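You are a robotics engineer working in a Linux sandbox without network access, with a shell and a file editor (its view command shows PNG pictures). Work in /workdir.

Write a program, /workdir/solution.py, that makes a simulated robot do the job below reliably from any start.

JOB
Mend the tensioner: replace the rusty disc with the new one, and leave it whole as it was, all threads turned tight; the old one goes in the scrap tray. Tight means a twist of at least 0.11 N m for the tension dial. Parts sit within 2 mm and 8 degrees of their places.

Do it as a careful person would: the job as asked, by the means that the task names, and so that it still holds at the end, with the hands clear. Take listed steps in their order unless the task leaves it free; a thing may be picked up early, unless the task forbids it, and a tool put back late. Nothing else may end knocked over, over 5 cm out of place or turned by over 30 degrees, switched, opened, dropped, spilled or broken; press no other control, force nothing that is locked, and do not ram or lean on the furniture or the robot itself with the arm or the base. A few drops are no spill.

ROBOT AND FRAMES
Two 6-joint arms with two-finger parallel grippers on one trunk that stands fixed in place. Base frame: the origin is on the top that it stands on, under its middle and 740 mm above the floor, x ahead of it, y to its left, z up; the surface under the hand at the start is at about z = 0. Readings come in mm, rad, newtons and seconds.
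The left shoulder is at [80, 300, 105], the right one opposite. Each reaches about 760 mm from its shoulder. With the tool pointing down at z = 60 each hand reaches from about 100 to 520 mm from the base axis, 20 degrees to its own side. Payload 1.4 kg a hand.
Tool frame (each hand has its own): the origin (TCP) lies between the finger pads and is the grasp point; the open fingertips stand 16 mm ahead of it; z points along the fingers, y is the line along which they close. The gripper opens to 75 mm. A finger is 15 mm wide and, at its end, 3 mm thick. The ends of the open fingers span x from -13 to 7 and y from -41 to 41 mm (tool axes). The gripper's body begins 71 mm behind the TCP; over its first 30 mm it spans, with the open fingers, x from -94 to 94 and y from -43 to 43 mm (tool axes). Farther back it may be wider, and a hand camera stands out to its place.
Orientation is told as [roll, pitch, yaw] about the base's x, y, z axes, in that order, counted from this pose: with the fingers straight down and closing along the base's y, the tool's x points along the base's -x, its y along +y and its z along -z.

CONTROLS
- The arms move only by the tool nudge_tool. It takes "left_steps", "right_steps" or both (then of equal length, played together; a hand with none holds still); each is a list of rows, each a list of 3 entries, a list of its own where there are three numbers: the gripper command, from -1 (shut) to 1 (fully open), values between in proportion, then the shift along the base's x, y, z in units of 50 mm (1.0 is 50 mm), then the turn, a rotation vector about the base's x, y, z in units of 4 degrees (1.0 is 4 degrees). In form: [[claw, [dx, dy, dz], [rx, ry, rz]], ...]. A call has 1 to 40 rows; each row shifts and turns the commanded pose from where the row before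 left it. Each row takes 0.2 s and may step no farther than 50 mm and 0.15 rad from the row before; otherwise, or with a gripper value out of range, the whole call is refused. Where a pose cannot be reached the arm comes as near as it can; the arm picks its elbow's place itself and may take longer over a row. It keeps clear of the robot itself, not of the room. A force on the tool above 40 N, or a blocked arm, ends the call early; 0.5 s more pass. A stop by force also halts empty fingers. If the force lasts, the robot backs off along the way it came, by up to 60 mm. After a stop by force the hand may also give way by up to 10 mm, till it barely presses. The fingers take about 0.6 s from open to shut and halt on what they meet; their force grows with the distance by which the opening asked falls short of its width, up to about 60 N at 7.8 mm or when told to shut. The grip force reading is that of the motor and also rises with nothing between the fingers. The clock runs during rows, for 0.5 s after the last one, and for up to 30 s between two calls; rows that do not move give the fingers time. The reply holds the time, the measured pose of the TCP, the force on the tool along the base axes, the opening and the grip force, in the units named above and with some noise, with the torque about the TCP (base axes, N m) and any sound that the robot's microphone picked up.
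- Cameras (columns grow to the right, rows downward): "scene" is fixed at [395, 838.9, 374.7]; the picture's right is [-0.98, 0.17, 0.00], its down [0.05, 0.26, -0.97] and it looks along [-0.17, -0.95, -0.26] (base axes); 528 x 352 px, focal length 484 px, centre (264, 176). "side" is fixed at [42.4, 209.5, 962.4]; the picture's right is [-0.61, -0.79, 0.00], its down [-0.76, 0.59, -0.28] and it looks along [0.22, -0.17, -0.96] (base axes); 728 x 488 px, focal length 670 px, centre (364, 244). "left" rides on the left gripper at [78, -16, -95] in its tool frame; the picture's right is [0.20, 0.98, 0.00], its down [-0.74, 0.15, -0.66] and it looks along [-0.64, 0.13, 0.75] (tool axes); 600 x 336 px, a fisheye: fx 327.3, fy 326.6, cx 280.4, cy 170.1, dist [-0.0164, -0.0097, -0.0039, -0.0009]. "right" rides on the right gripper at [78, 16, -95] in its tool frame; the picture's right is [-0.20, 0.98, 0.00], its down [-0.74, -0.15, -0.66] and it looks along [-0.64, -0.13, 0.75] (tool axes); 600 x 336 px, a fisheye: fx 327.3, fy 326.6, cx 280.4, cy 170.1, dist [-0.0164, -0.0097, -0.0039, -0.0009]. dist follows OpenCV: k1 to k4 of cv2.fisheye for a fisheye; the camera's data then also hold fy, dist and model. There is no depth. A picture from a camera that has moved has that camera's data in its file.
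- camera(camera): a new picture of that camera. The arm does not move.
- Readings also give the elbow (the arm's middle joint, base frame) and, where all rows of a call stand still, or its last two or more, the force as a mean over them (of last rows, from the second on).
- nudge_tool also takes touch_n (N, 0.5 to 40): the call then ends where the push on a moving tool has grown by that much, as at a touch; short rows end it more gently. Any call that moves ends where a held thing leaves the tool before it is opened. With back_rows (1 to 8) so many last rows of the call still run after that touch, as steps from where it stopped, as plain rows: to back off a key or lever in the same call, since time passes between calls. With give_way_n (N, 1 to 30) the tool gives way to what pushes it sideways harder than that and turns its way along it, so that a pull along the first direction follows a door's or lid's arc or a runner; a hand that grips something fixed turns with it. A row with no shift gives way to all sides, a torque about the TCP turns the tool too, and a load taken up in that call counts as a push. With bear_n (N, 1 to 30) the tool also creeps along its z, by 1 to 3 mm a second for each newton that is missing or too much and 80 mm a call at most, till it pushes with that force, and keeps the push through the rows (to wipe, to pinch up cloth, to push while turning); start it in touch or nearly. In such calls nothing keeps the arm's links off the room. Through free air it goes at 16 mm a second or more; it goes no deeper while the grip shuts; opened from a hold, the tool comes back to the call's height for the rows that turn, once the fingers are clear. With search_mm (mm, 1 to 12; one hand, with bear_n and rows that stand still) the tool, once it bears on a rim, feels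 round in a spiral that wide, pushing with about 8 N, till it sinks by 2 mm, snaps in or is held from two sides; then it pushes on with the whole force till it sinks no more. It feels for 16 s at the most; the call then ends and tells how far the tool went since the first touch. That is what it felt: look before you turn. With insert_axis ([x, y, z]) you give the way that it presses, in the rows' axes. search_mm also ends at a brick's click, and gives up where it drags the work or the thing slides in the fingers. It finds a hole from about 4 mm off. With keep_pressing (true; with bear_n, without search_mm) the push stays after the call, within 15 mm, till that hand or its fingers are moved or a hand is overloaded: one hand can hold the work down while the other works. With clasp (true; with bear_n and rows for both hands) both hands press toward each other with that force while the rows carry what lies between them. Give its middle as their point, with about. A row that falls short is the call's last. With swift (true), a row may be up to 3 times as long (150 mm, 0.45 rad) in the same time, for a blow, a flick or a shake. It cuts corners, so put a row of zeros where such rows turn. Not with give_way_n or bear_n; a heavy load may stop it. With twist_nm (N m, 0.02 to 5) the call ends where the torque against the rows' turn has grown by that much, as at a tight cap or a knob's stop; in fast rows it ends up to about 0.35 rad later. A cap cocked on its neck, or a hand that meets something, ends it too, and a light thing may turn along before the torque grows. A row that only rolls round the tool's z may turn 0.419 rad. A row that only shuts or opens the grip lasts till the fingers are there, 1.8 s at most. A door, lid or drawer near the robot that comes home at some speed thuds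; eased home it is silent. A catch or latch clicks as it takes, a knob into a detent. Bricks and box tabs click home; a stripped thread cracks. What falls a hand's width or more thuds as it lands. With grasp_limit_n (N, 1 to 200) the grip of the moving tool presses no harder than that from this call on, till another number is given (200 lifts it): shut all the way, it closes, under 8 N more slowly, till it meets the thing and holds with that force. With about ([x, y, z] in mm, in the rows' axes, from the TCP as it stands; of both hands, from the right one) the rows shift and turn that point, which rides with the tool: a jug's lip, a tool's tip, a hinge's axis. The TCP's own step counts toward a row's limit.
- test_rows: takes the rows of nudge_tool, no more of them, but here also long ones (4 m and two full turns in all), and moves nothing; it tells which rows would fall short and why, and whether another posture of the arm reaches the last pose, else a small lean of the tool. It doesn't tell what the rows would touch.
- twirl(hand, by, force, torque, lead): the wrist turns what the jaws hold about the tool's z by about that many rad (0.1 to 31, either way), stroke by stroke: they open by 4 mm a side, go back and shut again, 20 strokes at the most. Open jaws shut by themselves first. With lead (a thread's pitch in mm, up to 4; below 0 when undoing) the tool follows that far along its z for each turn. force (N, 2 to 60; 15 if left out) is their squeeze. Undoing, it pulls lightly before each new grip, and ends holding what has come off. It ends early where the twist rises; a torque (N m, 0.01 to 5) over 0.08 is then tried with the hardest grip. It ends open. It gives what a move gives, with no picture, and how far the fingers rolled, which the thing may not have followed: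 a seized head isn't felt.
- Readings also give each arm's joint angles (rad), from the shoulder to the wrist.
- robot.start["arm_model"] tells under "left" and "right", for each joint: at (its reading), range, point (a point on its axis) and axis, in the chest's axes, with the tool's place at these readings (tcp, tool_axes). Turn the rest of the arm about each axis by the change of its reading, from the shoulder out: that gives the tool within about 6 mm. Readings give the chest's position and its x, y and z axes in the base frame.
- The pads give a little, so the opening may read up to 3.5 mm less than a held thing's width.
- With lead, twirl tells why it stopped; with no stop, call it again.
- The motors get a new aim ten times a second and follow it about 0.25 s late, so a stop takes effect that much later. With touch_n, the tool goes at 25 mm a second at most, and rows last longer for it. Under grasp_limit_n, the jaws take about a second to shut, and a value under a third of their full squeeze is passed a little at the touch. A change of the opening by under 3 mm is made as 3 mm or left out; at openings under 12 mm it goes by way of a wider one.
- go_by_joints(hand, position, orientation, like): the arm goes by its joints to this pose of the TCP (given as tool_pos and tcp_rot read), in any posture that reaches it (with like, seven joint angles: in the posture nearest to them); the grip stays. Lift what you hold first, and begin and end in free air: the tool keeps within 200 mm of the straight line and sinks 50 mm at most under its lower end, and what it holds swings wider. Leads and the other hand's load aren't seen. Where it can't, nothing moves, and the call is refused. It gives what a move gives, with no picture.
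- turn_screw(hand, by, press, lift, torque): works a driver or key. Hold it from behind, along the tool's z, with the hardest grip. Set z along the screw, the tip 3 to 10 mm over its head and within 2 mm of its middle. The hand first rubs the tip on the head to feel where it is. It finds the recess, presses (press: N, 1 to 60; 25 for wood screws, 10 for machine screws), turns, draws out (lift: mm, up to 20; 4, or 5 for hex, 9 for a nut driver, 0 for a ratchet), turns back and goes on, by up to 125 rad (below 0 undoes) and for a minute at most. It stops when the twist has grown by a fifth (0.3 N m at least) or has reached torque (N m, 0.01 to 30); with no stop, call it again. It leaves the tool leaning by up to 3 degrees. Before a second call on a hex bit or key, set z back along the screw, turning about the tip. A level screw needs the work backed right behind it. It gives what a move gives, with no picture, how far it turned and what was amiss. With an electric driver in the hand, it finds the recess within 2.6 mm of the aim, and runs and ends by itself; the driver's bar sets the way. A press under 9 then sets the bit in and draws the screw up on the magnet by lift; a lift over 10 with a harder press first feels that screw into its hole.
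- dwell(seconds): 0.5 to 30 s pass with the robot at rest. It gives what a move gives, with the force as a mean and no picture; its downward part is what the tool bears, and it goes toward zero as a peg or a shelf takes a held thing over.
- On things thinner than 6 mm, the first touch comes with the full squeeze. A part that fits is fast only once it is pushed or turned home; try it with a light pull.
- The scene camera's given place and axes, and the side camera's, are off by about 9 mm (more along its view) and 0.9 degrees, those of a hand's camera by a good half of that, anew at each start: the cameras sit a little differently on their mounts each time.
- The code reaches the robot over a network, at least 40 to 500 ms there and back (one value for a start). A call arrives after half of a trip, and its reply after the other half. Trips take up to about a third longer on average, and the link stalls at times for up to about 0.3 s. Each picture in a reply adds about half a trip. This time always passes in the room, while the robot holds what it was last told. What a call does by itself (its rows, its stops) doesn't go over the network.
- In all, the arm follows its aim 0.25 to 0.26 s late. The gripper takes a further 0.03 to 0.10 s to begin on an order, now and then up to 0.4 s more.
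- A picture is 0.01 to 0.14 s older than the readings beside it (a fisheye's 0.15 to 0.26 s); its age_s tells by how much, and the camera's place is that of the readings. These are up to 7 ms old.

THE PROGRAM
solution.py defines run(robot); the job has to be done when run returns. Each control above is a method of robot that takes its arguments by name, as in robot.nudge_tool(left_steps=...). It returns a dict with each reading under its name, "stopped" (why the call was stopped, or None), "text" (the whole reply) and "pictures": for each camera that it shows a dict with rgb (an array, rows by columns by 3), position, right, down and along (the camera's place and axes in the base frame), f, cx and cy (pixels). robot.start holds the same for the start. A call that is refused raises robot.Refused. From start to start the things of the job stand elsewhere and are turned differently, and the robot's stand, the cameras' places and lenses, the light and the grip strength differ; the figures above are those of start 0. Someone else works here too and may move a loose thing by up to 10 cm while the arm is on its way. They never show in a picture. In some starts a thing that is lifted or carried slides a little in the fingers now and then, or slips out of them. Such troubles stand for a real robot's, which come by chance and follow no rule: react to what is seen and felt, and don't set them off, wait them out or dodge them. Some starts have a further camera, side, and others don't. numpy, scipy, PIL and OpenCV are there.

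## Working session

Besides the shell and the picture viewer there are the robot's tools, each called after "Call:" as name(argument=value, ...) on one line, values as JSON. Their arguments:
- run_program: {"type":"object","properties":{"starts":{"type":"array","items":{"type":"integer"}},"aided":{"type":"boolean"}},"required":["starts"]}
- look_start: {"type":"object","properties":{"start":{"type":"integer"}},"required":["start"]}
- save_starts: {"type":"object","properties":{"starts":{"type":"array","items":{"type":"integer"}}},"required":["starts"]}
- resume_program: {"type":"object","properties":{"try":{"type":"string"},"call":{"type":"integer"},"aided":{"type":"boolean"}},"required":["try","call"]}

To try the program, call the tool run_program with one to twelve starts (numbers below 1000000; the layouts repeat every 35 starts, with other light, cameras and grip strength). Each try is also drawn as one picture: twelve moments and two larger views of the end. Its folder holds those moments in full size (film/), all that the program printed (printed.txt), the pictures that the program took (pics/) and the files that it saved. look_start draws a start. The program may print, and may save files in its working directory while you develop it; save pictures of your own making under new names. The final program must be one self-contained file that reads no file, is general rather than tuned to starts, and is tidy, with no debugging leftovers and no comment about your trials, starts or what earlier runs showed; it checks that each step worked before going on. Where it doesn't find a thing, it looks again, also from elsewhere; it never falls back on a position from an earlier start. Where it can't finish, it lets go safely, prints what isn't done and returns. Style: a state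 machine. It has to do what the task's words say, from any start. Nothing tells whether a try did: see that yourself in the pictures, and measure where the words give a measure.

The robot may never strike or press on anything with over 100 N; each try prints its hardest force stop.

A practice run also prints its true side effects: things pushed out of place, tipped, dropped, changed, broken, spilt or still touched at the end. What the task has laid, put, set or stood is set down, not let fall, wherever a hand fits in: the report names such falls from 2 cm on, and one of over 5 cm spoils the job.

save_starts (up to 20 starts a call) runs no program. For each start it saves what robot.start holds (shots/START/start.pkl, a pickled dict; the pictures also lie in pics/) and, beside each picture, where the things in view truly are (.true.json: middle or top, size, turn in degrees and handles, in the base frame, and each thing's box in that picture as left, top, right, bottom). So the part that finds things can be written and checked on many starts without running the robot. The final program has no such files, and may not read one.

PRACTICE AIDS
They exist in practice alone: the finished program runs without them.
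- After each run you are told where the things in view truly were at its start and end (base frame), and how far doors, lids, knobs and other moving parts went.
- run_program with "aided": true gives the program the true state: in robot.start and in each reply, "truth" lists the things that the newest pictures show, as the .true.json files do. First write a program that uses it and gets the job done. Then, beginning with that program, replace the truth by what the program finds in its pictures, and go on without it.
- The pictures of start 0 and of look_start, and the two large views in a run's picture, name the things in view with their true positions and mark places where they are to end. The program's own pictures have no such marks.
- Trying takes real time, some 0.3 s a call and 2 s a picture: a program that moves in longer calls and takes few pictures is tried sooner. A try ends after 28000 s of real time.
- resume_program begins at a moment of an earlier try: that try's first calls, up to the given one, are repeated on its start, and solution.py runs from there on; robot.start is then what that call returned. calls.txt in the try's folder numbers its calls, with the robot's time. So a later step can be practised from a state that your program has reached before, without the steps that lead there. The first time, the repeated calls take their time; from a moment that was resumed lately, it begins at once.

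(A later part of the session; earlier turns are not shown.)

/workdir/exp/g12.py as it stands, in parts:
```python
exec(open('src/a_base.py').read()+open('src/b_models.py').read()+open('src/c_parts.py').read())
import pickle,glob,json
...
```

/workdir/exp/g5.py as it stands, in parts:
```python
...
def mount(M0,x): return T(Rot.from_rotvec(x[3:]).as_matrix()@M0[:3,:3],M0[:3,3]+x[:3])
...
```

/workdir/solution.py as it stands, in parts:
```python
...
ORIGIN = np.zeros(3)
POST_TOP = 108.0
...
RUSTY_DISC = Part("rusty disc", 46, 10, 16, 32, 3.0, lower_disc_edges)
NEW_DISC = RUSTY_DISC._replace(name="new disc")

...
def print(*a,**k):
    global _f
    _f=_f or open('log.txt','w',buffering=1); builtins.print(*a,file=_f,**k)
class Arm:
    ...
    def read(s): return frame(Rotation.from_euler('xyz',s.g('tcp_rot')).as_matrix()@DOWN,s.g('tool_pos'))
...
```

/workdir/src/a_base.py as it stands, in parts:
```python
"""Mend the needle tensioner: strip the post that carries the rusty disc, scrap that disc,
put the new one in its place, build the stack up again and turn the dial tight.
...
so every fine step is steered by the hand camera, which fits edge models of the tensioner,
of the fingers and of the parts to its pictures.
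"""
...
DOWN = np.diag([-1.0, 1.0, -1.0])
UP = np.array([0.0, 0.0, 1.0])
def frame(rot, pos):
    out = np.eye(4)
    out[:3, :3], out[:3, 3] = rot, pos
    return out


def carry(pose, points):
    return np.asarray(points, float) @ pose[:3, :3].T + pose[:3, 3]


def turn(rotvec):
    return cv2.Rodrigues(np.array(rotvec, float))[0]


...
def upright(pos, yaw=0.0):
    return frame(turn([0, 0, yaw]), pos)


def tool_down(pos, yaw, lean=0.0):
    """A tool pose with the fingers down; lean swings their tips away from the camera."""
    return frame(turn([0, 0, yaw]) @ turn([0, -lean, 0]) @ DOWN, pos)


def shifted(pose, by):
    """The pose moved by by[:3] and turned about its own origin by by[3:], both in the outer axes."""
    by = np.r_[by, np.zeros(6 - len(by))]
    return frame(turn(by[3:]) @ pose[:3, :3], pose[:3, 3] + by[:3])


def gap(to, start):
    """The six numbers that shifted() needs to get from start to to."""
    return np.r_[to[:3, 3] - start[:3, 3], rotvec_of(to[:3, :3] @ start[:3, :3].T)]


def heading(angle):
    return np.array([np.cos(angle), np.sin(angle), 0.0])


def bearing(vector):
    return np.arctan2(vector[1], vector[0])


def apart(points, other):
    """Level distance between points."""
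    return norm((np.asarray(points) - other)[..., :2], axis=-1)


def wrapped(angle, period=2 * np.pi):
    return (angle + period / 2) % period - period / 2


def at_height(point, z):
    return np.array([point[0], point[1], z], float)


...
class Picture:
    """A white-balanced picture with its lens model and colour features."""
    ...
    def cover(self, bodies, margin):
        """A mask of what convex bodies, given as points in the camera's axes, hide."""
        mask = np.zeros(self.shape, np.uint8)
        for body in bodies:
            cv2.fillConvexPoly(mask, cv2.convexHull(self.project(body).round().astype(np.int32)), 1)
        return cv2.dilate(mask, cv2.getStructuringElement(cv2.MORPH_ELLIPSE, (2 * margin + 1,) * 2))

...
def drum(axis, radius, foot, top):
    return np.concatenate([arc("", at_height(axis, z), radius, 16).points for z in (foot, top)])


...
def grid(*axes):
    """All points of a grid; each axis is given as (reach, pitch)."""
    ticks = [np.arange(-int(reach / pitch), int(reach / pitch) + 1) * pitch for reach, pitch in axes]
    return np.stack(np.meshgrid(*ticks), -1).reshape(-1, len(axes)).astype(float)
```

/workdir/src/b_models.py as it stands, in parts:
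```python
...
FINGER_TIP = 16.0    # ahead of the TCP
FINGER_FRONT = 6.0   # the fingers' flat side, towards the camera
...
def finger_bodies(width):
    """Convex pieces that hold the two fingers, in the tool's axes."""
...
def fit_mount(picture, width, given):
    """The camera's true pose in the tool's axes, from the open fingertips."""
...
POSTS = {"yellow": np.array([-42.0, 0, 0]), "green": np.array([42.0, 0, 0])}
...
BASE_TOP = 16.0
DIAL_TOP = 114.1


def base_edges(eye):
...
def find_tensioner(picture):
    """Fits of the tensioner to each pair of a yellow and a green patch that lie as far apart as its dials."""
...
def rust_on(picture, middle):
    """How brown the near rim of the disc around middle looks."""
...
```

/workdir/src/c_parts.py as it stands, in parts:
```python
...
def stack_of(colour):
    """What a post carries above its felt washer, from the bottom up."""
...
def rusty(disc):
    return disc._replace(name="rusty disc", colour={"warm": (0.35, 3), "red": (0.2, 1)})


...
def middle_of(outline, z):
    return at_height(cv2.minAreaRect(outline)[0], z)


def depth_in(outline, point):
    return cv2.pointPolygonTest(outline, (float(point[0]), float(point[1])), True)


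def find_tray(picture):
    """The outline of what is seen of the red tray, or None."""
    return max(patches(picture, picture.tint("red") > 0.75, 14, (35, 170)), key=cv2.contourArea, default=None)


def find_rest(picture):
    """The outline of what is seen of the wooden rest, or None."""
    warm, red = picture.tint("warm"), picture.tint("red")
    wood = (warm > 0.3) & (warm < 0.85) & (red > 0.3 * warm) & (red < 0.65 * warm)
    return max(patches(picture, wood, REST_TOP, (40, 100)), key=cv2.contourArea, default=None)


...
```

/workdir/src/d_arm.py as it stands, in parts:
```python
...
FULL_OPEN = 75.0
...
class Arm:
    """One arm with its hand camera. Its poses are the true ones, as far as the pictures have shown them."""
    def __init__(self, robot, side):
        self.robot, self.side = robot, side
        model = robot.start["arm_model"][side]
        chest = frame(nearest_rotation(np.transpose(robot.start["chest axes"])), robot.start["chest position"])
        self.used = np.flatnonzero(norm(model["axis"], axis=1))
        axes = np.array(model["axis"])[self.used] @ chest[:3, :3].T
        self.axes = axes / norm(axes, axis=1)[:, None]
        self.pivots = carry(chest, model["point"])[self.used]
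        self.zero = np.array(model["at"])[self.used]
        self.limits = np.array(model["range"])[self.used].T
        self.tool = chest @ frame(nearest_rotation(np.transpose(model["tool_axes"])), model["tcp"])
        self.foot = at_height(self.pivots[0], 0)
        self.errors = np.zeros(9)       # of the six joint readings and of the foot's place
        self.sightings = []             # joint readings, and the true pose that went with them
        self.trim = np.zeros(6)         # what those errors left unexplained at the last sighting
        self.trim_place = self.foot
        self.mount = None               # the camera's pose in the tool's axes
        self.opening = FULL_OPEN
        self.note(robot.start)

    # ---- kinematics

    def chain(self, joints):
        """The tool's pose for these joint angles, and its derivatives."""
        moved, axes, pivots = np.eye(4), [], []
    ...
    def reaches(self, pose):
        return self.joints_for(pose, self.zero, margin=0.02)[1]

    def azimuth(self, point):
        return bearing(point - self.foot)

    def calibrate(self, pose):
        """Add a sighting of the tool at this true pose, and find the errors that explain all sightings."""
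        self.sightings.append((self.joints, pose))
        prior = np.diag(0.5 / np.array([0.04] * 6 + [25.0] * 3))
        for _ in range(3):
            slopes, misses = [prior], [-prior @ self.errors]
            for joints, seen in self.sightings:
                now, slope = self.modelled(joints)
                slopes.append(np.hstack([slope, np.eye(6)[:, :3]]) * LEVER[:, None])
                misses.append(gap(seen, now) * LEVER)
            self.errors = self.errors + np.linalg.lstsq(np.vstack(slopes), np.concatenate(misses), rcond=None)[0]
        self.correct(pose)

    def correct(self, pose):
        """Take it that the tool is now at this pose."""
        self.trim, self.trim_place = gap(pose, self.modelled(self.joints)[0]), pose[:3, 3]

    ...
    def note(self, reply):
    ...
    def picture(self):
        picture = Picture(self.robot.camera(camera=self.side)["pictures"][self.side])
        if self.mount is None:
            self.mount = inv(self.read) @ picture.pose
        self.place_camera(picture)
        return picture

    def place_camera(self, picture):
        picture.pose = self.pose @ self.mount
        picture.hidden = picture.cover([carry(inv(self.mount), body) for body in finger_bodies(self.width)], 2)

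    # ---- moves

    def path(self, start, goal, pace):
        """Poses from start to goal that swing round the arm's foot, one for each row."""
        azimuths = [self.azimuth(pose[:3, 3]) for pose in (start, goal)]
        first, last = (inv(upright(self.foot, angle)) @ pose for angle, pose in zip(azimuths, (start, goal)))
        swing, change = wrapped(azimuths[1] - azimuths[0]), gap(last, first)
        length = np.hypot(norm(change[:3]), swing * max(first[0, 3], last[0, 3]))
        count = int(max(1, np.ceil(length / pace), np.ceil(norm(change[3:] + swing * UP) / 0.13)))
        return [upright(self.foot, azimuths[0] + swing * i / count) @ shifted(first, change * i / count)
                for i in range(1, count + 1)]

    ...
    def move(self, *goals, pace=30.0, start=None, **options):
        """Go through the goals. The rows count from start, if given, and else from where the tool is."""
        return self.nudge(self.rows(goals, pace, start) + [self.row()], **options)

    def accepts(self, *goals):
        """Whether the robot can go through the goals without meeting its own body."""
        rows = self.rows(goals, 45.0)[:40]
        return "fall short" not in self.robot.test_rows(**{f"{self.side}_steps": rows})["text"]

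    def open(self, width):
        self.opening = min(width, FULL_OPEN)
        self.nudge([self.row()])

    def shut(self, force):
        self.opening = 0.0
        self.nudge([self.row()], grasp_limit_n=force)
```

```bash
cd /workdir && python3 - <<'EOF'
s=open('src/d_arm.py').read()
s=s.replace('''        self.sightings = []             # joint readings, and the true pose that went with them
''','''        self.sightings = []             # joint readings, and where the camera truly was
''')
s=s.replace('''        self.mount = None               # the camera's pose in the tool's axes
        self.opening = FULL_OPEN
        self.note(robot.start)
''','''        self.opening = FULL_OPEN
        self.note(robot.start)
        picture = Picture(robot.start["pictures"][side])
        self.mount = inv(self.read) @ picture.pose   # the camera's pose in the tool's axes
        self.given_mount, self.mount_shifts = self.mount, []
        self.measure_mount(picture)
''')
s=s.replace('''    def calibrate(self, pose):
        """Add a sighting of the tool at this true pose, and find the errors that explain all sightings."""
        self.sightings.append((self.joints, pose))
''','''    def measure_mount(self, picture):
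        fit = fit_mount(picture, self.width, self.given_mount)
        if fit.hits > 42:
            self.mount_shifts.append(fit.x)
            self.mount = shifted(self.given_mount, np.median(self.mount_shifts, 0))

    def calibrate(self, camera):
        """Add a sighting of the camera at this true pose, and find the errors that explain all sightings."""
        self.sightings.append((self.joints, camera))
''')
s=s.replace("gap(seen, now) * LEVER","gap(seen @ inv(self.mount), now) * LEVER")
s=s.replace('''        self.correct(pose)

    def correct(self, pose):
        """Take it that the tool is now at this pose."""
''','''        self.correct(camera)

    def correct(self, camera):
        """Take it that the camera is now at this pose."""
        pose = camera @ inv(self.mount)
''')
s=s.replace('''        if self.mount is None:
            self.mount = inv(self.read) @ picture.pose
        self.place_camera(picture)
        return picture

    def place_camera(self, picture):
        picture.pose = self.pose @ self.mount
''','''        picture.pose = self.pose @ self.mount
''')
s=s.replace('''finger_bodies(self.width)], 2)
''','''finger_bodies(self.width)], 2)
        return picture
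''')
s=s.replace('''        count = int(max(1, np.ceil(length / pace), np.ceil(norm(change[3:] + swing * UP) / 0.13)))
''','''        count = int(max(length, 230 * norm(change[3:] + swing * UP)) / pace) + 1
''')
s=s.replace('''    def azimuth(self, point):''','''    def within_reach(self, pose):
        """The pose, leant outwards no more than the arm needs to reach it."""
        axis = heading(self.azimuth(pose[:3, 3]) - np.pi / 2)
        leant = (shifted(pose, np.r_[ORIGIN, lean * axis]) for lean in LEANS)
        return next(filter(self.reaches, leant), pose)

    def azimuth(self, point):''')
s=s.replace('''LEVER = ''','''LEANS = np.arange(0, 0.9, 0.06)
LEVER = ''')
open('src/d_arm.py','w').write(s)
s=open('src/a_base.py').read()
s=s.replace('''def tool_down(pos, yaw, lean=0.0):
    """A tool pose with the fingers down; lean swings their tips away from the camera."""
    return frame(turn([0, 0, yaw]) @ turn([0, -lean, 0]) @ DOWN, pos)
''','''def tool_down(pos, yaw, lean=0.0, point=(0, 0, 0)):
    """A tool pose with the fingers down and this point of the tool at pos; lean swings the tips off the camera."""
    rot = turn([0, 0, yaw]) @ turn([0, -lean, 0]) @ DOWN
    return frame(rot, pos - rot @ point)
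''')
open('src/a_base.py','w').write(s)
EOF
cat > src/e_job.py <<'EOF'
# ---------------------------------------------------------------- the job

HIGH = 146.0         # a TCP this high carries a part clear over the dials
LOW = 70.0
HOVER = 45.0
ROLL = 1.4           # the hand turns the dial from this far on one side to as far on the other
PITCH = 1.0
GRIP = 28.0
TOUCH = 3.0
SNUG_NM = 0.1
TIGHT_NM = 0.28

# point: the middle of the part's underside in the tool's axes; lean: of the hand while the part is upright.
Held = namedtuple("Held", "part point lean")


class State(Enum):
    SURVEY = auto()
    CALIBRATE = auto()
    CHOOSE = auto()
    UNSCREW = auto()
    TAKE_OFF = auto()
    PARK = auto()
    SCRAP = auto()
    SEARCH = auto()
    PICK = auto()
    PUT_ON = auto()
    SCREW_ON = auto()
    TIGHTEN = auto()
    RECOVER = auto()
    LET_GO = auto()
    RETREAT = auto()
    DONE = auto()


class Stuck(Exception):
    """The job cannot go on."""


class Slipped(Exception):
    """The part has left the fingers."""


def hand_points(width):
    """Points on the outside of the fingers, the gripper's body and the wrist, in the tool's axes."""
    fingers = finger_bodies(width)
    return np.vstack(fingers + [(body[:3] + body[3:]) / 2 for body in fingers]
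                     + [grid((94, 23.5), (43, 21.5), (0, 1)) - 71 * UP,
                        [[-130, 0, -200], [-45, 50, -200], [-45, -50, -200]]])


def grip_pose(part, place, yaw, lean):
    """The tool's pose for taking a part whose underside is at place."""
    return tool_down(place + (part.clear + FINGER_FRONT * np.sin(lean)) * UP, yaw, lean, (0.5, 0, FINGER_TIP))


def at_least(pose, z):
    return shifted(pose, max(0.0, z - pose[2, 3]) * UP)


class Job:
    """A state machine: each state is the method of that name, which returns the next state."""

    def __init__(self, robot):
        self.robot = robot
        self.arms = [Arm(robot, side) for side in ("left", "right")]
        self.arm = None
        self.tensioner = None
        self.colour = None          # of the dial on the post that is mended
        self.post = None
        self.lean = 0.0             # with which the hand works at the post
        self.stack = []             # the parts on that post, from the bottom up
        self.mended = []            # and those that are to be there in the end
        self.old = None             # the rusty disc
        self.places = {}            # of the loose parts, by name
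        self.levels = []            # points where the table was felt
        self.rest = None            # outlines, as last seen
        self.tray = None
        self.wanted = None
        self.held = None
        self.scrapped = False
        self.tight = False

    def run(self):
        state, visits = State.SURVEY, Counter()
        while state is not State.DONE:
            visits[state] += 1
            try:
                if visits[state] > (40 if state is State.CHOOSE else 15):
                    raise Stuck("too many attempts")
                state = getattr(self, state.name.lower())()
            except Slipped:
                state = State.RECOVER
            except (Stuck, self.robot.Refused) as trouble:
                print(f"Stopped in {state.name}: {trouble}")
                state = {State.LET_GO: State.RETREAT, State.RETREAT: State.DONE}.get(state, State.LET_GO)
        self.report()

    def report(self):
        undone = [text for text, done in (
            ("the rusty disc is not in the scrap tray", self.scrapped),
            ("the stack is not built up with the new disc", self.mended and self.stack == self.mended),
            ("the dial has not been turned tight", self.tight)) if not done]
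        print("Not done: " + "; ".join(undone) + "." if undone else "The tensioner is mended.")

    # ---- seeing

    def tops(self):
        tops = dict.fromkeys(POSTS, DIAL_TOP)
        if self.colour:
            tops[self.colour] = self.stack[-1].seat + self.stack[-1].height if self.stack else self.mended[0].seat
        return tops

    def held_pose(self):
        return self.arm.pose @ inv(tool_down(ORIGIN, 0, self.held.lean, self.held.point))

    def look(self, at_tensioner=False):
        """A picture. One of the tensioner corrects the hand's pose; a held part is measured in the fingers."""
        picture = self.arm.picture()
        fingers = picture.hidden
        if self.held:
            body = drum(ORIGIN, self.held.part.radius, 0, self.held.part.height)
            picture.hidden = fingers | picture.cover([carry(inv(picture.pose) @ self.held_pose(), body)], 5)
        if at_tensioner:
            for rough in (False, True):
                fit = fit_tensioner(picture, inv(picture.pose) @ self.tensioner, self.tops(), rough)
                if fit.hits > 60 and fit.share > 0.7:
                    picture.pose = self.tensioner @ inv(fit.pose)
                    self.arm.correct(picture.pose)
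                    break
        if self.held:
            fit = fit_part(picture, self.held.part, self.held_pose(), [2, 2, 0.15, 0.03, 0.03], hidden=fingers)
            if fit.share > 0.5:
                point = carry(inv(self.arm.pose), fit.pose[:3, 3])
                self.held = self.held._replace(point=np.r_[point[:2], self.held.point[2]])
        return picture

    def note_furniture(self, picture):
        """Remember the fullest views of the rest and of the tray."""
        for name, outline in (("rest", find_rest(picture)), ("tray", find_tray(picture))):
            known = getattr(self, name)
            if outline is not None and (known is None or cv2.contourArea(outline) > cv2.contourArea(known)):
                setattr(self, name, outline)

    def on_table(self, point, above=0.0):
        """The point, at the height at which the table was felt nearby."""
        weights = [1 / (apart(level, point) + 5) ** 3 for level in self.levels]
        felt = np.average([level[2] for level in self.levels], weights=weights) if weights else 0.0
        return at_height(point, felt + above)

    def others(self, part):
        return [place for name, place in self.places.items() if name != part.name]

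    # ---- moving

    def room(self, pose, width, part=None):
        """How far the hand, at this pose, stays from each thing but the part and from the board behind."""
        things = [(carry(self.tensioner, post), 16, DIAL_TOP) for post in POSTS.values()]
        things += [(carry(self.tensioner, [x, 0, 0]), 48, 25) for x in (-62, -20, 20, 62)]
        things += [(place, 16, place[2] + 16) for name, place in self.places.items() if not part or name != part.name]
        points = carry(pose, hand_points(width))
        gaps = [np.maximum(apart(points, middle) - radius, points[:, 2] - top).min() for middle, radius, top in things]
        behind = carry(inv(self.tensioner), points)
        board = max(105.0, carry(inv(self.tensioner), pose[:3, 3])[1] + 55)
        return np.array(gaps + [(board + 0.4 * behind[:, 2] - behind[:, 1]).min()])

    def travel(self, goal):
        """Go up, across and down to the goal, no higher than the things on the way need."""
        arm = self.arm
        for height in (LOW, HIGH):
            route = [arm.within_reach(at_least(pose, height)) for pose in (arm.pose, goal)]
            if all(self.room(pose, arm.opening).min() > 15 for pose in arm.path(*route, 20)):
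                break
        stopped = arm.move(*route, goal)
        self.check_grip()
        if stopped:
            raise Stuck(arm.reply["stopped"])

    def rise(self, by, **options):
        stopped = self.arm.move(shifted(self.arm.pose, by * UP), **{"pace": 10, **options})
        self.check_grip()
        return stopped

    def withdraw(self, arm, inward):
        """Draw a hand up and back, to look this far inwards from straight ahead."""
        azimuth = -np.sign(arm.foot[1]) * inward
        arm.opening = FULL_OPEN
        arm.move(arm.within_reach(at_least(arm.pose, 165)),
                 arm.within_reach(tool_down(arm.foot + 175 * heading(azimuth) + 170 * UP, azimuth, 0.1)))

    def stance(self, pose_for, place, width, part=None, leans=LEANS):
        """The yaw and lean with which the hand best works at a place; pose_for(yaw, lean) is its pose there."""
        arm, choices = self.arm, []
        for swing in np.arange(-4, 5) * 0.35:
            yaw = arm.azimuth(place) + swing
            for lean in leans:
                pose = pose_for(yaw, lean)
                if arm.reaches(pose) and arm.reaches(shifted(pose, HOVER * UP)):
                    crowding = (np.maximum(16 - self.room(pose, width, part), 0) ** 2).sum()
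                    choices.append((crowding + 10 * swing ** 2 + 200 * lean, yaw, lean, pose))
                    break
        for _, yaw, lean, pose in sorted(choices, key=lambda choice: choice[0]):
            if arm.accepts(arm.within_reach(at_least(pose, HIGH)), shifted(pose, HOVER * UP), pose):
                return yaw, lean
        return None

    def view_of(self, point, yaw, z=150.0, lean=0.0):
        """A pose at height z whose camera sees the point beside the fingertips, or None."""
        for lean in LEANS[LEANS >= lean]:
            pose = tool_down(z * UP, yaw, lean)
            eye, ray = carry(pose, self.arm.mount[:3, 3]), pose[:3, :3] @ [-0.42, 0, 0.91]
            pose = shifted(pose, at_height(point - eye - ray * (point[2] - eye[2]) / ray[2], 0))
            if self.arm.reaches(pose):
                clear = self.room(pose, FULL_OPEN).min() > 12 and carry(inv(self.tensioner), pose[:3, 3])[1] < 80
                return pose if clear and self.arm.accepts(self.arm.within_reach(at_least(pose, HIGH)), pose) else None
        return None

    def views(self, first=None):
        """Pictures of the table, each with the point that it is aimed at: first that one, then the nearest."""
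        arm = self.arm
        side = np.sign(arm.foot[1])
        points = [arm.foot + radius * heading(side * angle) for radius, angles in (
            (150, (-1.0, -0.2, 0.6)), (280, (-1.2, -0.7, -0.2, 0.3)), (420, (-1.2, -0.85, -0.5, -0.15, 0.2)))
            for angle in angles]
        points.sort(key=lambda point: apart(point, self.post if first is None else first))
        for point in ([] if first is None else [at_height(first, 0)]) + points:
            poses = (self.view_of(point, arm.azimuth(point) + swing) for swing in (0, -0.7, 0.7, -1.4, 1.4))
            pose = next((pose for pose in poses if pose is not None), None)
            if pose is not None:
                self.travel(pose)
                yield self.look(), point

    # ---- holding

    def check_grip(self):
        if self.held and self.arm.width < self.held.part.width - 5:
            raise Slipped

    def holding(self, place, yaw, lean=None):
        """The tool's pose that brings the held part's underside to a place."""
        return tool_down(place, yaw, self.held.lean if lean is None else lean, self.held.point)

    def take_hold(self, part, place, lean):
        """Shut the fingers on the part that stands at place; tells whether they have it."""
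        self.arm.shut(GRIP)
        if not part.width - 4 < self.arm.width < part.width + 2:
            self.arm.open(2 * part.radius + 18)
            return False
        self.held = Held(part, carry(inv(self.arm.pose), place) * [1, 0, 1], lean)
        return True

    def set_down(self, place, yaw, lean=None):
        """Lower the held part till it stands, let go and draw back; where it stood is returned."""
        arm, part = self.arm, self.held.part
        arm.move(self.holding(place + 12 * UP, yaw, lean), pace=12)
        for _ in range(3):
            self.check_grip()
            arm.move(self.holding(place - 12 * UP, yaw, lean), pace=2, touch_n=TOUCH)
            self.check_grip()
            stands = carry(arm.pose, self.held.point)
            if stands[2] < place[2] + 5:
                break
        self.held = None
        arm.open(part.width + 14)
        self.rise(HOVER - 10)
        return stands

    # ---- states: finding the work

    def survey(self):
        """Look for the tensioner with both hands, and give the job to the nearer one."""
        for inward in (0.7, 0.1, 1.1, -0.5):
            found = []
            for arm in self.arms:
                self.withdraw(arm, inward)
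                picture = arm.picture()
                arm.measure_mount(picture)
                found += [(fit.hits, picture.pose @ fit.pose) for fit in find_tensioner(picture)]
            hits, pose = max(found, key=lambda item: item[0], default=(0, None))
            if hits > 80:
                self.tensioner = upright(at_height(carry(pose, 50 * UP), 0), bearing(pose[:3, 0]))
                self.arm, idle = sorted(self.arms, key=lambda arm: apart(arm.foot, pose[:3, 3]))
                self.withdraw(idle, -0.4)
                return State.CALIBRATE
        raise Stuck("the tensioner is not in sight")

    def calibrate(self):
        """View the tensioner from several sides, to learn the arm's errors and which disc is rusty."""
        arm, middle = self.arm, carry(self.tensioner, 20 * UP)
        rust = {(colour, index): [] for colour in POSTS for index in (0, 1)}
        for view in (None, (0, 165, 0.3), (-0.9, 150, 0.4), (0.9, 150, 0.4), (0.5, 155, 0), (-0.5, 155, 0)):
            if view:
                swing, z, lean = view
                pose = self.view_of(middle, arm.azimuth(middle) + swing, z, lean)
                if pose is None:
                    continue
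                self.travel(pose)
            picture = arm.picture()
            arm.measure_mount(picture)
            fits = find_tensioner(picture) + [
                fit_tensioner(picture, inv(picture.pose) @ self.tensioner, self.tops(), rough=True)]
            fit = max(fits, key=lambda fit: fit.hits)
            if fit.hits > 80 and fit.share > 0.7:
                picture.pose = self.tensioner @ inv(fit.pose)
                arm.calibrate(picture.pose)
                self.note_furniture(picture)
                for colour, index in rust:
                    rust[colour, index] += rust_on(picture, carry(self.tensioner, POSTS[colour] + FLANGES[index] * UP))
        if len(arm.sightings) < 3 or not arm.mount_shifts:
            return State.SURVEY
        rust = {disc: np.median(values or [0]) for disc, values in rust.items()}
        self.colour, index = max(rust, key=rust.get)
        self.post = carry(self.tensioner, POSTS[self.colour])
        self.stack = stack_of(self.colour)
        self.mended = list(self.stack)
        self.old = self.stack[index] = rusty(self.stack[index])
        self.mended[index] = self.mended[index]._replace(name="new disc")
        above = at_height(self.post, POST_TOP + 28)
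        self.lean = next(lean for lean in LEANS if arm.reaches(tool_down(above, arm.azimuth(above), lean)))
        return State.CHOOSE

    def choose(self):
        """The next step, from where the parts are."""
        if self.old in self.stack:
            return State.UNSCREW if len(self.stack) == len(self.mended) else State.TAKE_OFF
        if self.scrapped and self.stack == self.mended:
            return State.SCREW_ON
        self.wanted = self.mended[len(self.stack)] if self.scrapped else self.old
        return State.PICK if self.wanted.name in self.places else State.SEARCH

    # ---- states: taking apart

    def reach_down(self, part, rise=0.0):
        """Bring the open fingers round a part on the post."""
        arm = self.arm
        goal = grip_pose(part, at_height(self.post, part.seat + rise), arm.azimuth(self.post), self.lean)
        arm.opening = part.width + 16
        self.travel(arm.within_reach(at_least(goal, HIGH - 6)))
        self.look(at_tensioner=True)
        arm.move(at_least(goal, HIGH - 10), shifted(goal, 5 * UP), pace=10)
        for _ in range(5):
            self.look(at_tensioner=True)
            miss = gap(goal, arm.pose)
            if norm(miss[:2]) < 1.2 and abs(miss[2]) < 0.8:
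                break
            arm.move(goal, pace=3, touch_n=2 * TOUCH)

    def at_dial(self, roll, rise):
        dial = self.mended[-1]
        return grip_pose(dial, at_height(self.post, dial.seat + rise + 1), self.arm.azimuth(self.post) + roll,
                         self.lean)

    def unscrew(self):
        """Turn the dial back stroke by stroke till a light pull brings it off."""
        arm, dial = self.arm, self.stack[-1]
        self.reach_down(dial, 1)
        for stroke in range(20):
            before, after = (min(THREAD, turns * PITCH * ROLL / np.pi) for turns in (stroke, stroke + 1))
            arm.move(self.at_dial(-ROLL, before))
            if not self.take_hold(dial, at_height(self.post, dial.seat + before), self.lean):
                self.rise(25)
                return State.UNSCREW
            arm.move(self.at_dial(ROLL, after), start=self.at_dial(-ROLL, before))
            z = arm.pose[2, 3]
            if not self.rise(11, pace=2.5, touch_n=TOUCH) and arm.pose[2, 3] > z + 6:
                self.stack.pop()
                self.travel(self.holding(at_height(self.post, POST_TOP + 10), arm.azimuth(self.post)))
                self.look(at_tensioner=True)
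                return State.PARK
            self.held = None
            arm.open(dial.width + 16)
        raise Stuck("the dial does not come off")

    def take_off(self):
        """Lift the top part off the post."""
        part = self.stack[-1]
        self.reach_down(part)
        if not self.take_hold(part, at_height(self.post, part.seat), self.lean):
            self.rise(HIGH - 6 - self.arm.pose[2, 3])
            return State.TAKE_OFF
        self.stack.pop()
        self.look(at_tensioner=True)
        self.arm.move(self.holding(at_height(self.post, POST_TOP + 8), self.arm.azimuth(self.post)), pace=7)
        self.check_grip()
        return State.SCRAP if part == self.old else State.PARK

    def parking_spots(self):
        """Places for a part, away from all that is known to be there, the nearest to the post first."""
        arm = self.arm
        spots = self.post + grid((320, 12), (320, 12), (0, 1))
        local, radius = carry(inv(self.tensioner), spots), apart(spots, arm.foot)
        free = (radius > 175) & (radius < 360) & (local[:, 1] < 20) & (spots[:, 0] > arm.foot[0] + 60)
        free &= apart(spots, ORIGIN) > 190
        for post in POSTS.values():
            free &= apart(local, post) > 122
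        for place in self.places.values():
            free &= apart(spots, place) > 58
        for outline in (self.rest, self.tray):
            if outline is not None:
                free &= np.array([depth_in(outline, spot) < -45 for spot in spots])
        spots = spots[free]
        while len(spots):
            spot = spots[np.argmin(apart(spots, self.post))]
            yield self.on_table(spot)
            spots = spots[apart(spots, spot) > 35]

    def park(self):
        """Stand the held part on a bare spot of the table."""
        part = self.held.part
        for spot in self.parking_spots():
            stance = self.stance(lambda yaw, lean: self.holding(spot, yaw), spot, part.width + 14,
                                 leans=[self.held.lean])
            if stance is None:
                continue
            self.travel(self.holding(spot + 70 * UP, stance[0]))
            if is_bare(self.look(), spot, 30):
                stands = self.set_down(spot, stance[0])
                self.levels.append(stands)
                seen = find_part(self.look(), part, stands, 10)
                self.places[part.name], self.wanted = stands, part
                return State.CHOOSE if seen is not None else State.SEARCH
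        raise Stuck(f"there is no room for the {part.name}")

    def scrap(self):
        """Lay the rusty disc in the middle of the tray."""
        for picture, _ in self.views(None if self.tray is None else middle_of(self.tray, 0)):
            tray = find_tray(picture)
            if tray is not None:
                break
        else:
            raise Stuck("the scrap tray is not in sight")
        known, self.tray = self.tray, tray
        spot = self.on_table(middle_of(tray, 0), TRAY_FLOOR)
        if known is None or apart(spot, middle_of(known, 0)) > 15:
            return State.SCRAP
        stance = self.stance(lambda yaw, lean: self.holding(spot, yaw, lean), spot, self.old.width + 14)
        if stance is None:
            raise Stuck("the scrap tray is out of reach")
        self.travel(self.holding(spot + 60 * UP, *stance))
        tray = find_tray(self.look())
        if tray is None or depth_in(tray, spot) < 20:
            return State.SCRAP
        self.set_down(spot, *stance)
        self.scrapped = True
        return State.CHOOSE

    # ---- states: putting together

    def search(self):
        """Look over the table for the wanted part."""
        part = self.wanted
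        first = self.places.get(part.name, None if self.rest is None else middle_of(self.rest, 0))
        self.arm.opening = FULL_OPEN
        for picture, point in self.views(first):
            rest, place = find_rest(picture), None
            if rest is not None:
                self.rest = rest
                place = find_part(picture, part, self.on_table(middle_of(rest, 0), REST_TOP), 22, self.others(part))
            if place is None:
                place = find_part(picture, part, self.on_table(point), 150, self.others(part))
            if place is not None:
                self.places[part.name] = place
                return State.CHOOSE
        raise Stuck(f"the {part.name} is not in sight")

    def pick(self):
        """Take the wanted part up from where it stands."""
        arm, part = self.arm, self.wanted
        place = self.places[part.name]
        width = 2 * part.radius + 20
        stance = self.stance(lambda yaw, lean: grip_pose(part, place, yaw, lean), place, width, part,
                             LEANS[LEANS >= self.lean])
        if stance is None:
            raise Stuck(f"the {part.name} is out of reach")
        arm.opening = width
        self.travel(shifted(grip_pose(part, place, *stance), HOVER * UP))
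        for step in range(6):
            seen = find_part(self.look(), part, place, 8 if step else 25, self.others(part))
            if seen is None:
                self.rise(max(0.0, LOW - arm.pose[2, 3]))
                return State.SEARCH
            place = self.places[part.name] = at_height(seen, place[2])
            goal = grip_pose(part, place, *stance)
            miss = gap(goal, arm.pose)
            if norm(miss[:2]) < 1.3 and abs(miss[2]) < 0.8 or step == 5:
                break
            if step:
                arm.move(goal, pace=3, touch_n=2 * TOUCH)
            else:
                arm.move(shifted(goal, 25 * UP), shifted(goal, 6 * UP), pace=10)
        if not self.take_hold(part, place, stance[1]):
            self.rise(HOVER)
            return State.SEARCH
        del self.places[part.name]
        self.rise(20)
        return State.SCRAP if part == self.old else State.PUT_ON

    def line_up(self):
        """Bring the hole of the held part just over the post's tip, coming from above."""
        for above in (6, 4.5, 3.5, 3, 2.5, 2.5, 2.5):
            self.look(at_tensioner=True)
            miss = carry(self.arm.pose, self.held.point) - at_height(self.post, POST_TOP)
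            if norm(miss[:2]) < 0.55 and 0 < miss[2] < 7:
                return
            self.arm.move(self.holding(at_height(self.post, POST_TOP + above), self.arm.azimuth(self.post)), pace=6)
            self.check_grip()

    def put_on(self):
        """Thread the held part onto the post and lower it to its seat."""
        arm, part = self.arm, self.held.part
        yaw, is_dial = arm.azimuth(self.post), part == self.mended[-1]
        seat = part.seat + is_dial * THREAD
        self.travel(arm.within_reach(self.holding(at_height(self.post, POST_TOP + 14), yaw)))
        self.line_up()
        for attempt in range(8):
            arm.move(self.holding(at_height(self.post, seat - 7), yaw), pace=2, touch_n=TOUCH + attempt // 3 * 2)
            self.check_grip()
            self.look(at_tensioner=True)
            z = carry(arm.pose, self.held.point)[2]
            if z < seat + 2.5:
                break
            if z > POST_TOP - 3:
                self.rise(5)
                self.line_up()
        else:
            self.rise(POST_TOP + 10 - z)
            raise Stuck(f"the {part.name} does not go onto the post")
        if is_dial:
            arm.move(self.at_dial(-ROLL, THREAD - 2), start=self.at_dial(0, THREAD))
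        self.stack.append(part)
        self.held = None
        arm.open(part.width + 14)
        self.rise(HIGH - 6 - arm.pose[2, 3])
        return State.CHOOSE

    def dial_rise(self):
        """How far the dial stands above its seat, or None where it is not seen on the post."""
        dial = self.mended[-1]
        fit = fit_part(self.look(at_tensioner=True), dial, upright(at_height(self.post, dial.seat + THREAD / 2)),
                       [0.3, 0.3, 3, 0.02, 0.02], grid((0, 1), (0, 1), (5, 0.5)))
        return fit.pose[2, 3] - dial.seat if fit.share > 0.6 else None

    def screw_on(self):
        """Run the dial down its thread with a light grip till it is snug."""
        arm, dial = self.arm, self.mended[-1]
        self.reach_down(dial, THREAD / 2)
        rise = self.dial_rise()
        if rise is None:
            raise Stuck("the dial is not on its post")
        for _ in range(14):
            arm.move(self.at_dial(ROLL, rise))
            arm.shut(GRIP / 2)
            snug = arm.move(self.at_dial(-ROLL, rise - 1.2), start=self.at_dial(ROLL, rise), twist_nm=SNUG_NM)
            arm.open(dial.width + 16)
            rise = max(0.0, rise - PITCH * ROLL / np.pi)
            if snug:
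                break
        arm.move(self.at_dial(0, rise))
        rise = self.dial_rise()
        return State.TIGHTEN if rise is not None and rise < 0.8 else State.SCREW_ON

    def tighten(self):
        """Turn the dial slowly till the twist stops the hand, and once more to see that it holds."""
        arm, dial = self.arm, self.mended[-1]
        arm.move(self.at_dial(0.8, 0))
        arm.shut(1.3 * GRIP)
        stops = 0
        for _ in range(3):
            roll = wrapped(bearing(-arm.pose[:3, 0]) - arm.azimuth(self.post))
            arm.move(self.at_dial(roll - 0.8, -0.1), start=self.at_dial(roll, 0), pace=5, twist_nm=TIGHT_NM)
            stops = stops + 1 if "torque" in (arm.reply["stopped"] or "") else 0
            if stops == 2:
                break
        arm.open(dial.width + 16)
        arm.move(self.at_dial(0, 0))
        rise = self.dial_rise()
        self.tight = stops == 2 and rise is not None and rise < 0.8
        return State.RETREAT if self.tight else State.SCREW_ON

    # ---- states: troubles and the end

    def recover(self):
        """Find out where a part that left the fingers has gone."""
        part, self.held = self.held.part, None
        self.places[part.name], self.wanted = self.on_table(self.arm.pose[:3, 3]), part
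        self.arm.open(part.width + 16)
        self.rise(max(0.0, HIGH - 6 - self.arm.pose[2, 3]))
        return State.SEARCH

    def let_go(self):
        """Stand a held part on the table before giving up."""
        if self.held:
            self.park()
        return State.RETREAT

    def retreat(self):
        if self.arm:
            if not self.held:
                self.arm.open(max(self.arm.width, 48))
            self.rise(max(0.0, HIGH - 6 - self.arm.pose[2, 3]))
            self.withdraw(self.arm, 0.0)
        return State.DONE


def run(robot):
    Job(robot).run()
EOF
python3 - <<'EOF'
s=open('/workdir/src/b_models.py').read()
s=s.replace("DIAL_TOP = 114.1\n","DIAL_TOP = 114.1\nFLANGES = (54.5, 57.5)   # heights of the rims of the lower and of the upper disc\n")
open('/workdir/src/b_models.py','w').write(s)
EOF
mkdir -p dev; cat > dev/dev.py <<'EOF'


# ================= development hooks
import pickle, builtins, time as _time, os, traceback
np.set_printoptions(precision=2, suppress=True, linewidth=200)
_log=None; _calls=[0]; _job=[None]
def log(*a):
    global _log
    _log=_log or open('log.txt','w',buffering=1); builtins.print(*a,file=_log)
class Spy:
    def __init__(s,r): s.r=r; s.start=r.start; s.Refused=r.Refused; s.truth=None
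    def __getattr__(s,k):
        f=getattr(s.r,k)
        def g(**kw):
            _calls[0]+=1; out=f(**kw)
            if k=='camera': s.last_cam=out
            if k=='test_rows' and 'fall short' in out['text']: log('    test_rows:',out['text'][:300].replace('\n',' | '))
            return out
        return g
def _wrap(cls,name,after):
    f=getattr(cls,name)
    def g(self,*a,**k):
        out=f(self,*a,**k); after(self,out,*a,**k); return out
    setattr(cls,name,g)
def _nudged(s,out,rows,**k):
    P=s.pose; r=s.reply
    extra=[f'{q}:{str(v)[:150]}' for q,v in r.items() if 'reach' in q or 'sound' in q or 'heard' in q or 'microphone' in q]
    log(f"  #{_calls[0]} t{r['time']} {s.side[0]} n{len(rows)}",P[:3,3].round(1),'tilt',np.degrees(P[:2,2]).round(1),'F',r[s.side+'_wrist_force'],'Tz',r[s.side+'_wrist_torque'][2],'w',s.width,*[f'{a}={b}' for a,b in k.items()],(r['stopped'] or '')[11:75],*extra)
_wrap(Arm,'nudge',_nudged)
def _pictured(s,p):
    j=_job[0]; c=s.robot.last_cam
    pickle.dump(dict(pictures=c['pictures'],truth=c.get('truth'),cam=p.pose,mount=s.mount,width=s.width,joints=s.joints,pose=s.pose,W=j.tensioner,state=j._state,
        held=j.held and (j.held.part.name,j.held.point,j.held.lean),places=dict(j.places)),open(f'{_calls[0]:03d}.pkl','wb'))
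_wrap(Arm,'picture',_pictured)
_ft=fit_tensioner
def fit_tensioner(p,g,tops,rough=False):
    f=_ft(p,g,tops,rough); _job[0]._ft=f
    if rough or f.hits<90: log('    tens',rough,f.hits,round(f.share,2))
    return f
_fp=fit_part
def fit_part(p,part,guess,sigma,moves=None,hidden=None):
    f=_fp(p,part,guess,sigma,moves,hidden); _job[0]._fp=f; return f
def _looked(s,p,at_tensioner=False):
    t=f'    #{_calls[0]} look'
    if at_tensioner: t+=f' tens {s._ft.hits} tcp-post {(s.arm.pose[:3,3]-s.post).round(2)} trim {s.arm.trim[:3].round(1)}{np.degrees(s.arm.trim[3:]).round(1)}'
    if s.held:
        t+=f' held {s._fp.hits}/{s._fp.share:.2f} pt {s.held.point} dz {s._fp.x[2]:.2f} tilt {np.degrees(s._fp.x[3:]).round(1)}'
        if at_tensioner: t+=f' rel {carry(s.arm.pose,s.held.point)-s.post}'
    log(t)
_wrap(Job,'look',_looked)
_fnd=find_part
def find_part(p,part,near,reach,others=()):
    o=_fnd(p,part,near,reach,others); f=getattr(_job[0],'_fp',None); log('    find',part.name,near,reach,'->',o,f and (f.hits,round(f.share,2))); return o
_bare=is_bare
def is_bare(p,s,r):
    o=_bare(p,s,r); log('    bare',s,o); return o
_wrap(Arm,'measure_mount',lambda s,o,p:log('    mount',s.side,len(s.mount_shifts),s.mount_shifts and s.mount_shifts[-1]*[1,1,1,57,57,57]))
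_wrap(Arm,'calibrate',lambda s,o,c:log('    calib',np.degrees(s.errors[:6]),s.errors[6:],'trim',s.trim[:3],np.degrees(s.trim[3:])))
_wrap(Job,'stance',lambda s,o,f,place,*a,**k:log('    stance',place,o and np.degrees([wrapped(o[0]-s.arm.azimuth(place)),o[1]]).round()))
_wrap(Job,'set_down',lambda s,o,*a,**k:log('    stands',o))
_wrap(Job,'dial_rise',lambda s,o:log('    rise',o,s._fp.hits))
_wrap(Job,'calibrate',lambda s,o:log('    tensioner',s.tensioner[:3,3],np.degrees(bearing(s.tensioner[:3,0])),s.colour,s.old and s.old.seat,'lean',s.lean,'rest',s.rest is not None and cv2.minAreaRect(s.rest),'tray',s.tray is not None and cv2.minAreaRect(s.tray)))
def _freeze(j):
    nm=lambda p:p and p.name
    d={k:v for k,v in vars(j).items() if k not in('robot','arms','arm','_ft','_fp')}
    d.update(stack=[nm(p) for p in j.stack],mended=[nm(p) for p in j.mended],old=j.old and j.old.seat,wanted=nm(j.wanted),held=j.held and (nm(j.held.part),*j.held[1:]))
    d['arms']=[{k:v for k,v in vars(a).items() if k!='robot'} for a in j.arms]; d['arm']=j.arm and j.arms.index(j.arm); return d
def _thaw(d,robot):
    j=Job.__new__(Job); vars(j).update(globals().get('DEFAULTS',{})); vars(j).update(d); j.robot=robot; j.arms=[]
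    for v in d['arms']:
        a=Arm.__new__(Arm); vars(a).update(v); a.robot=robot; j.arms.append(a)
    j.arm=None if d['arm'] is None else j.arms[d['arm']]
    if j.colour:
        S=stack_of(j.colour); base=[p for p in S if p.seat==d['old']][0]; j.old=rusty(base)
        P={p.name:p for p in S+[j.old,base._replace(name='new disc')]}
        j.stack=[P[n] for n in d['stack']]; j.mended=[P[n] for n in d['mended']]; j.wanted=P.get(d['wanted']); j.held=d['held'] and Held(P[d['held'][0]],*d['held'][1:])
    return j
def _state_hook(name):
    f=getattr(Job,name)
    def g(s):
        s._state=name.upper()
        if name!='choose':
            log(f'== {name.upper()} at call {_calls[0]}',s.held.part.name if s.held else s.wanted.name if s.wanted and name in('pick','search') else '')
            pickle.dump(_freeze(s),open(f'state{_calls[0]:03d}.pk','wb'))
            if name in globals().get('STOP_AT',()): return State.DONE
        return f(s)
    setattr(Job,name,g)
for _s in State:
    if _s is not State.DONE: _state_hook(_s.name.lower())
def run(robot):
    robot=Spy(robot); t=_time.process_time()
    if globals().get('RESUME'):
        d=pickle.loads(RESUME[1]); _calls[0]=RESUME[0]; j=_job[0]=_thaw(d,robot); first=State[d['_state']]
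        j.survey=lambda:(vars(j).pop('survey'),first)[1]
    else:
        _job[0]=j=Job(robot)
    try: j.run()
    except Exception: log(traceback.format_exc()); raise
    log('cpu',_time.process_time()-t)
EOF
cat > build.sh <<'EOF'
#!/bin/bash
# build.sh final | dev [stop_state] | resume RUN CALL [stop_state]
cd /workdir; cat src/[a-z]_*.py > solution.py
case $1 in
 dev) cat dev/dev.py >> solution.py; [ -n "$2" ] && echo "STOP_AT='$2'.split(',')" >> solution.py;;
 resume) cat dev/dev.py >> solution.py; python3 -c "print('RESUME=(%d,%r)'%($3,open('runs/$2/state%03d.pk'%$3,'rb').read()))" >> solution.py; [ -n "$4" ] && echo "STOP_AT='$4'.split(',')" >> solution.py;;
esac
python3 -m py_compile solution.py && wc -l solution.py
EOF
chmod +x build.sh; ./build.sh dev unscrew
```

```text
1451 solution.py
```

Call:
run_program(starts=[21,34], aided=true)

```text
start 21: the program ran to its end; ended at 26 s after 21 calls; force stops 0; side effects: none; picture: runs/013_start21/film.png
truly, at the start (base frame, mm): felt washer middle [292.0, -115.0, 44.0], turned -45.0 degrees; new disc middle [191.0, 21.0, 13.0], turned -72.0 degrees; disc middle [292.0, -115.0, 61.0], turned -45.0 degrees; release collar middle [292.0, -115.0, 70.0], turned -45.0 degrees; tension spring middle [292.0, -115.0, 82.0], turned -45.0 degrees; spring collar middle [292.0, -115.0, 94.0], turned -45.0 degrees; disc middle [351.0, -175.0, 51.0], turned -45.0 degrees; disc middle [351.0, -175.0, 61.0], turned -45.0 degrees; release collar middle [351.0, -175.0, 70.0], turned -45.0 degrees; tension spring middle [351.0, -175.0, 82.0], turned -45.0 degrees; spring collar middle [351.0, -175.0, 94.0], turned -45.0 degrees; tension dial middle [292.0, -115.0, 106.0], turned -45.0 degrees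; tension dial middle [351.0, -175.0, 106.0], turned -45.0 degrees; rusty disc middle [292.0, -115.0, 51.0], turned -45.0 degrees; scrap tray top [506.0, -286.0, 4.0], turned -45.0 degrees; scrap tray middle [506.0, -286.0, 10.0], turned -45.0 degrees
truly, at the end (base frame, mm): new disc middle [191.0, 21.0, 13.0], turned -72.0 degrees; disc middle [292.0, -115.0, 61.0], turned -45.0 degrees; release collar middle [292.0, -115.0, 70.0], turned -45.0 degrees; tension spring middle [292.0, -115.0, 82.0], turned -45.0 degrees; spring collar middle [292.0, -115.0, 94.0], turned -45.0 degrees; disc middle [351.0, -175.0, 51.0], turned -45.0 degrees; disc middle [351.0, -175.0, 61.0], turned -45.0 degrees; release collar middle [351.0, -175.0, 70.0], turned -45.0 degrees; tension spring middle [351.0, -175.0, 82.0], turned -45.0 degrees; spring collar middle [351.0, -175.0, 94.0], turned -45.0 degrees; tension dial middle [292.0, -115.0, 106.0], turned -45.0 degrees; tension dial middle [351.0, -175.0, 106.0], turned -45.0 degrees; rusty disc middle [292.0, -115.0, 51.0], turned -45.0 degrees; scrap tray top [506.0, -286.0, 4.0], turned -45.0 degrees; leaflet middle [458.0, -45.0, 133.0], turned -31.0 degrees; spares rest middle [191.0, 21.0, 8.0], turned -72.0 degrees
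Not done: the rusty disc is not in the scrap tray; the stack is not built up with the new disc; the dial has not been turned tight.

start 34: the program ran to its end; ended at 26 s after 21 calls; force stops 0; side effects: none; picture: runs/013_start34/film.png
truly, at the start (base frame, mm): felt washer middle [275.0, 212.0, 44.0], turned -90.0 degrees; new disc middle [157.0, 263.0, 13.0], turned -89.0 degrees; disc middle [275.0, 212.0, 61.0], turned -90.0 degrees; release collar middle [275.0, 212.0, 70.0], turned -90.0 degrees; tension spring middle [275.0, 212.0, 82.0], turned -90.0 degrees; spring collar middle [275.0, 212.0, 94.0], turned -90.0 degrees; felt washer middle [275.0, 128.0, 44.0], turned -90.0 degrees; disc middle [275.0, 128.0, 51.0], turned -90.0 degrees; disc middle [275.0, 128.0, 61.0], turned -90.0 degrees; release collar middle [275.0, 128.0, 70.0], turned -90.0 degrees; tension spring middle [275.0, 128.0, 82.0], turned -90.0 degrees; spring collar middle [275.0, 128.0, 94.0], turned -90.0 degrees; tension dial middle [275.0, 212.0, 106.0], turned -90.0 degrees; tension dial middle [275.0, 128.0, 106.0], turned -90.0 degrees; rusty disc middle [275.0, 212.0, 51.0], turned -90.0 degrees; scrap tray top [305.0, -60.0, 4.0], turned -90.0 degrees
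truly, at the end (base frame, mm): felt washer middle [275.0, 212.0, 44.0], turned -90.0 degrees; new disc middle [157.0, 263.0, 13.0], turned -89.0 degrees; disc middle [275.0, 212.0, 61.0], turned -90.0 degrees; release collar middle [275.0, 212.0, 70.0], turned -90.0 degrees; tension spring middle [275.0, 212.0, 82.0], turned -90.0 degrees; spring collar middle [275.0, 212.0, 94.0], turned -90.0 degrees; felt washer middle [275.0, 128.0, 44.0], turned -90.0 degrees; disc middle [275.0, 128.0, 51.0], turned -90.0 degrees; disc middle [275.0, 128.0, 61.0], turned -90.0 degrees; release collar middle [275.0, 128.0, 70.0], turned -90.0 degrees; tension spring middle [275.0, 128.0, 82.0], turned -90.0 degrees; spring collar middle [275.0, 128.0, 94.0], turned -90.0 degrees; tension dial middle [275.0, 212.0, 106.0], turned -90.0 degrees; tension dial middle [275.0, 128.0, 106.0], turned -90.0 degrees; rusty disc middle [275.0, 212.0, 51.0], turned -90.0 degrees; scrap tray top [305.0, -60.0, 4.0], turned -90.0 degrees
Not done: the rusty disc is not in the scrap tray; the stack is not built up with the new disc; the dial has not been turned tight.
```

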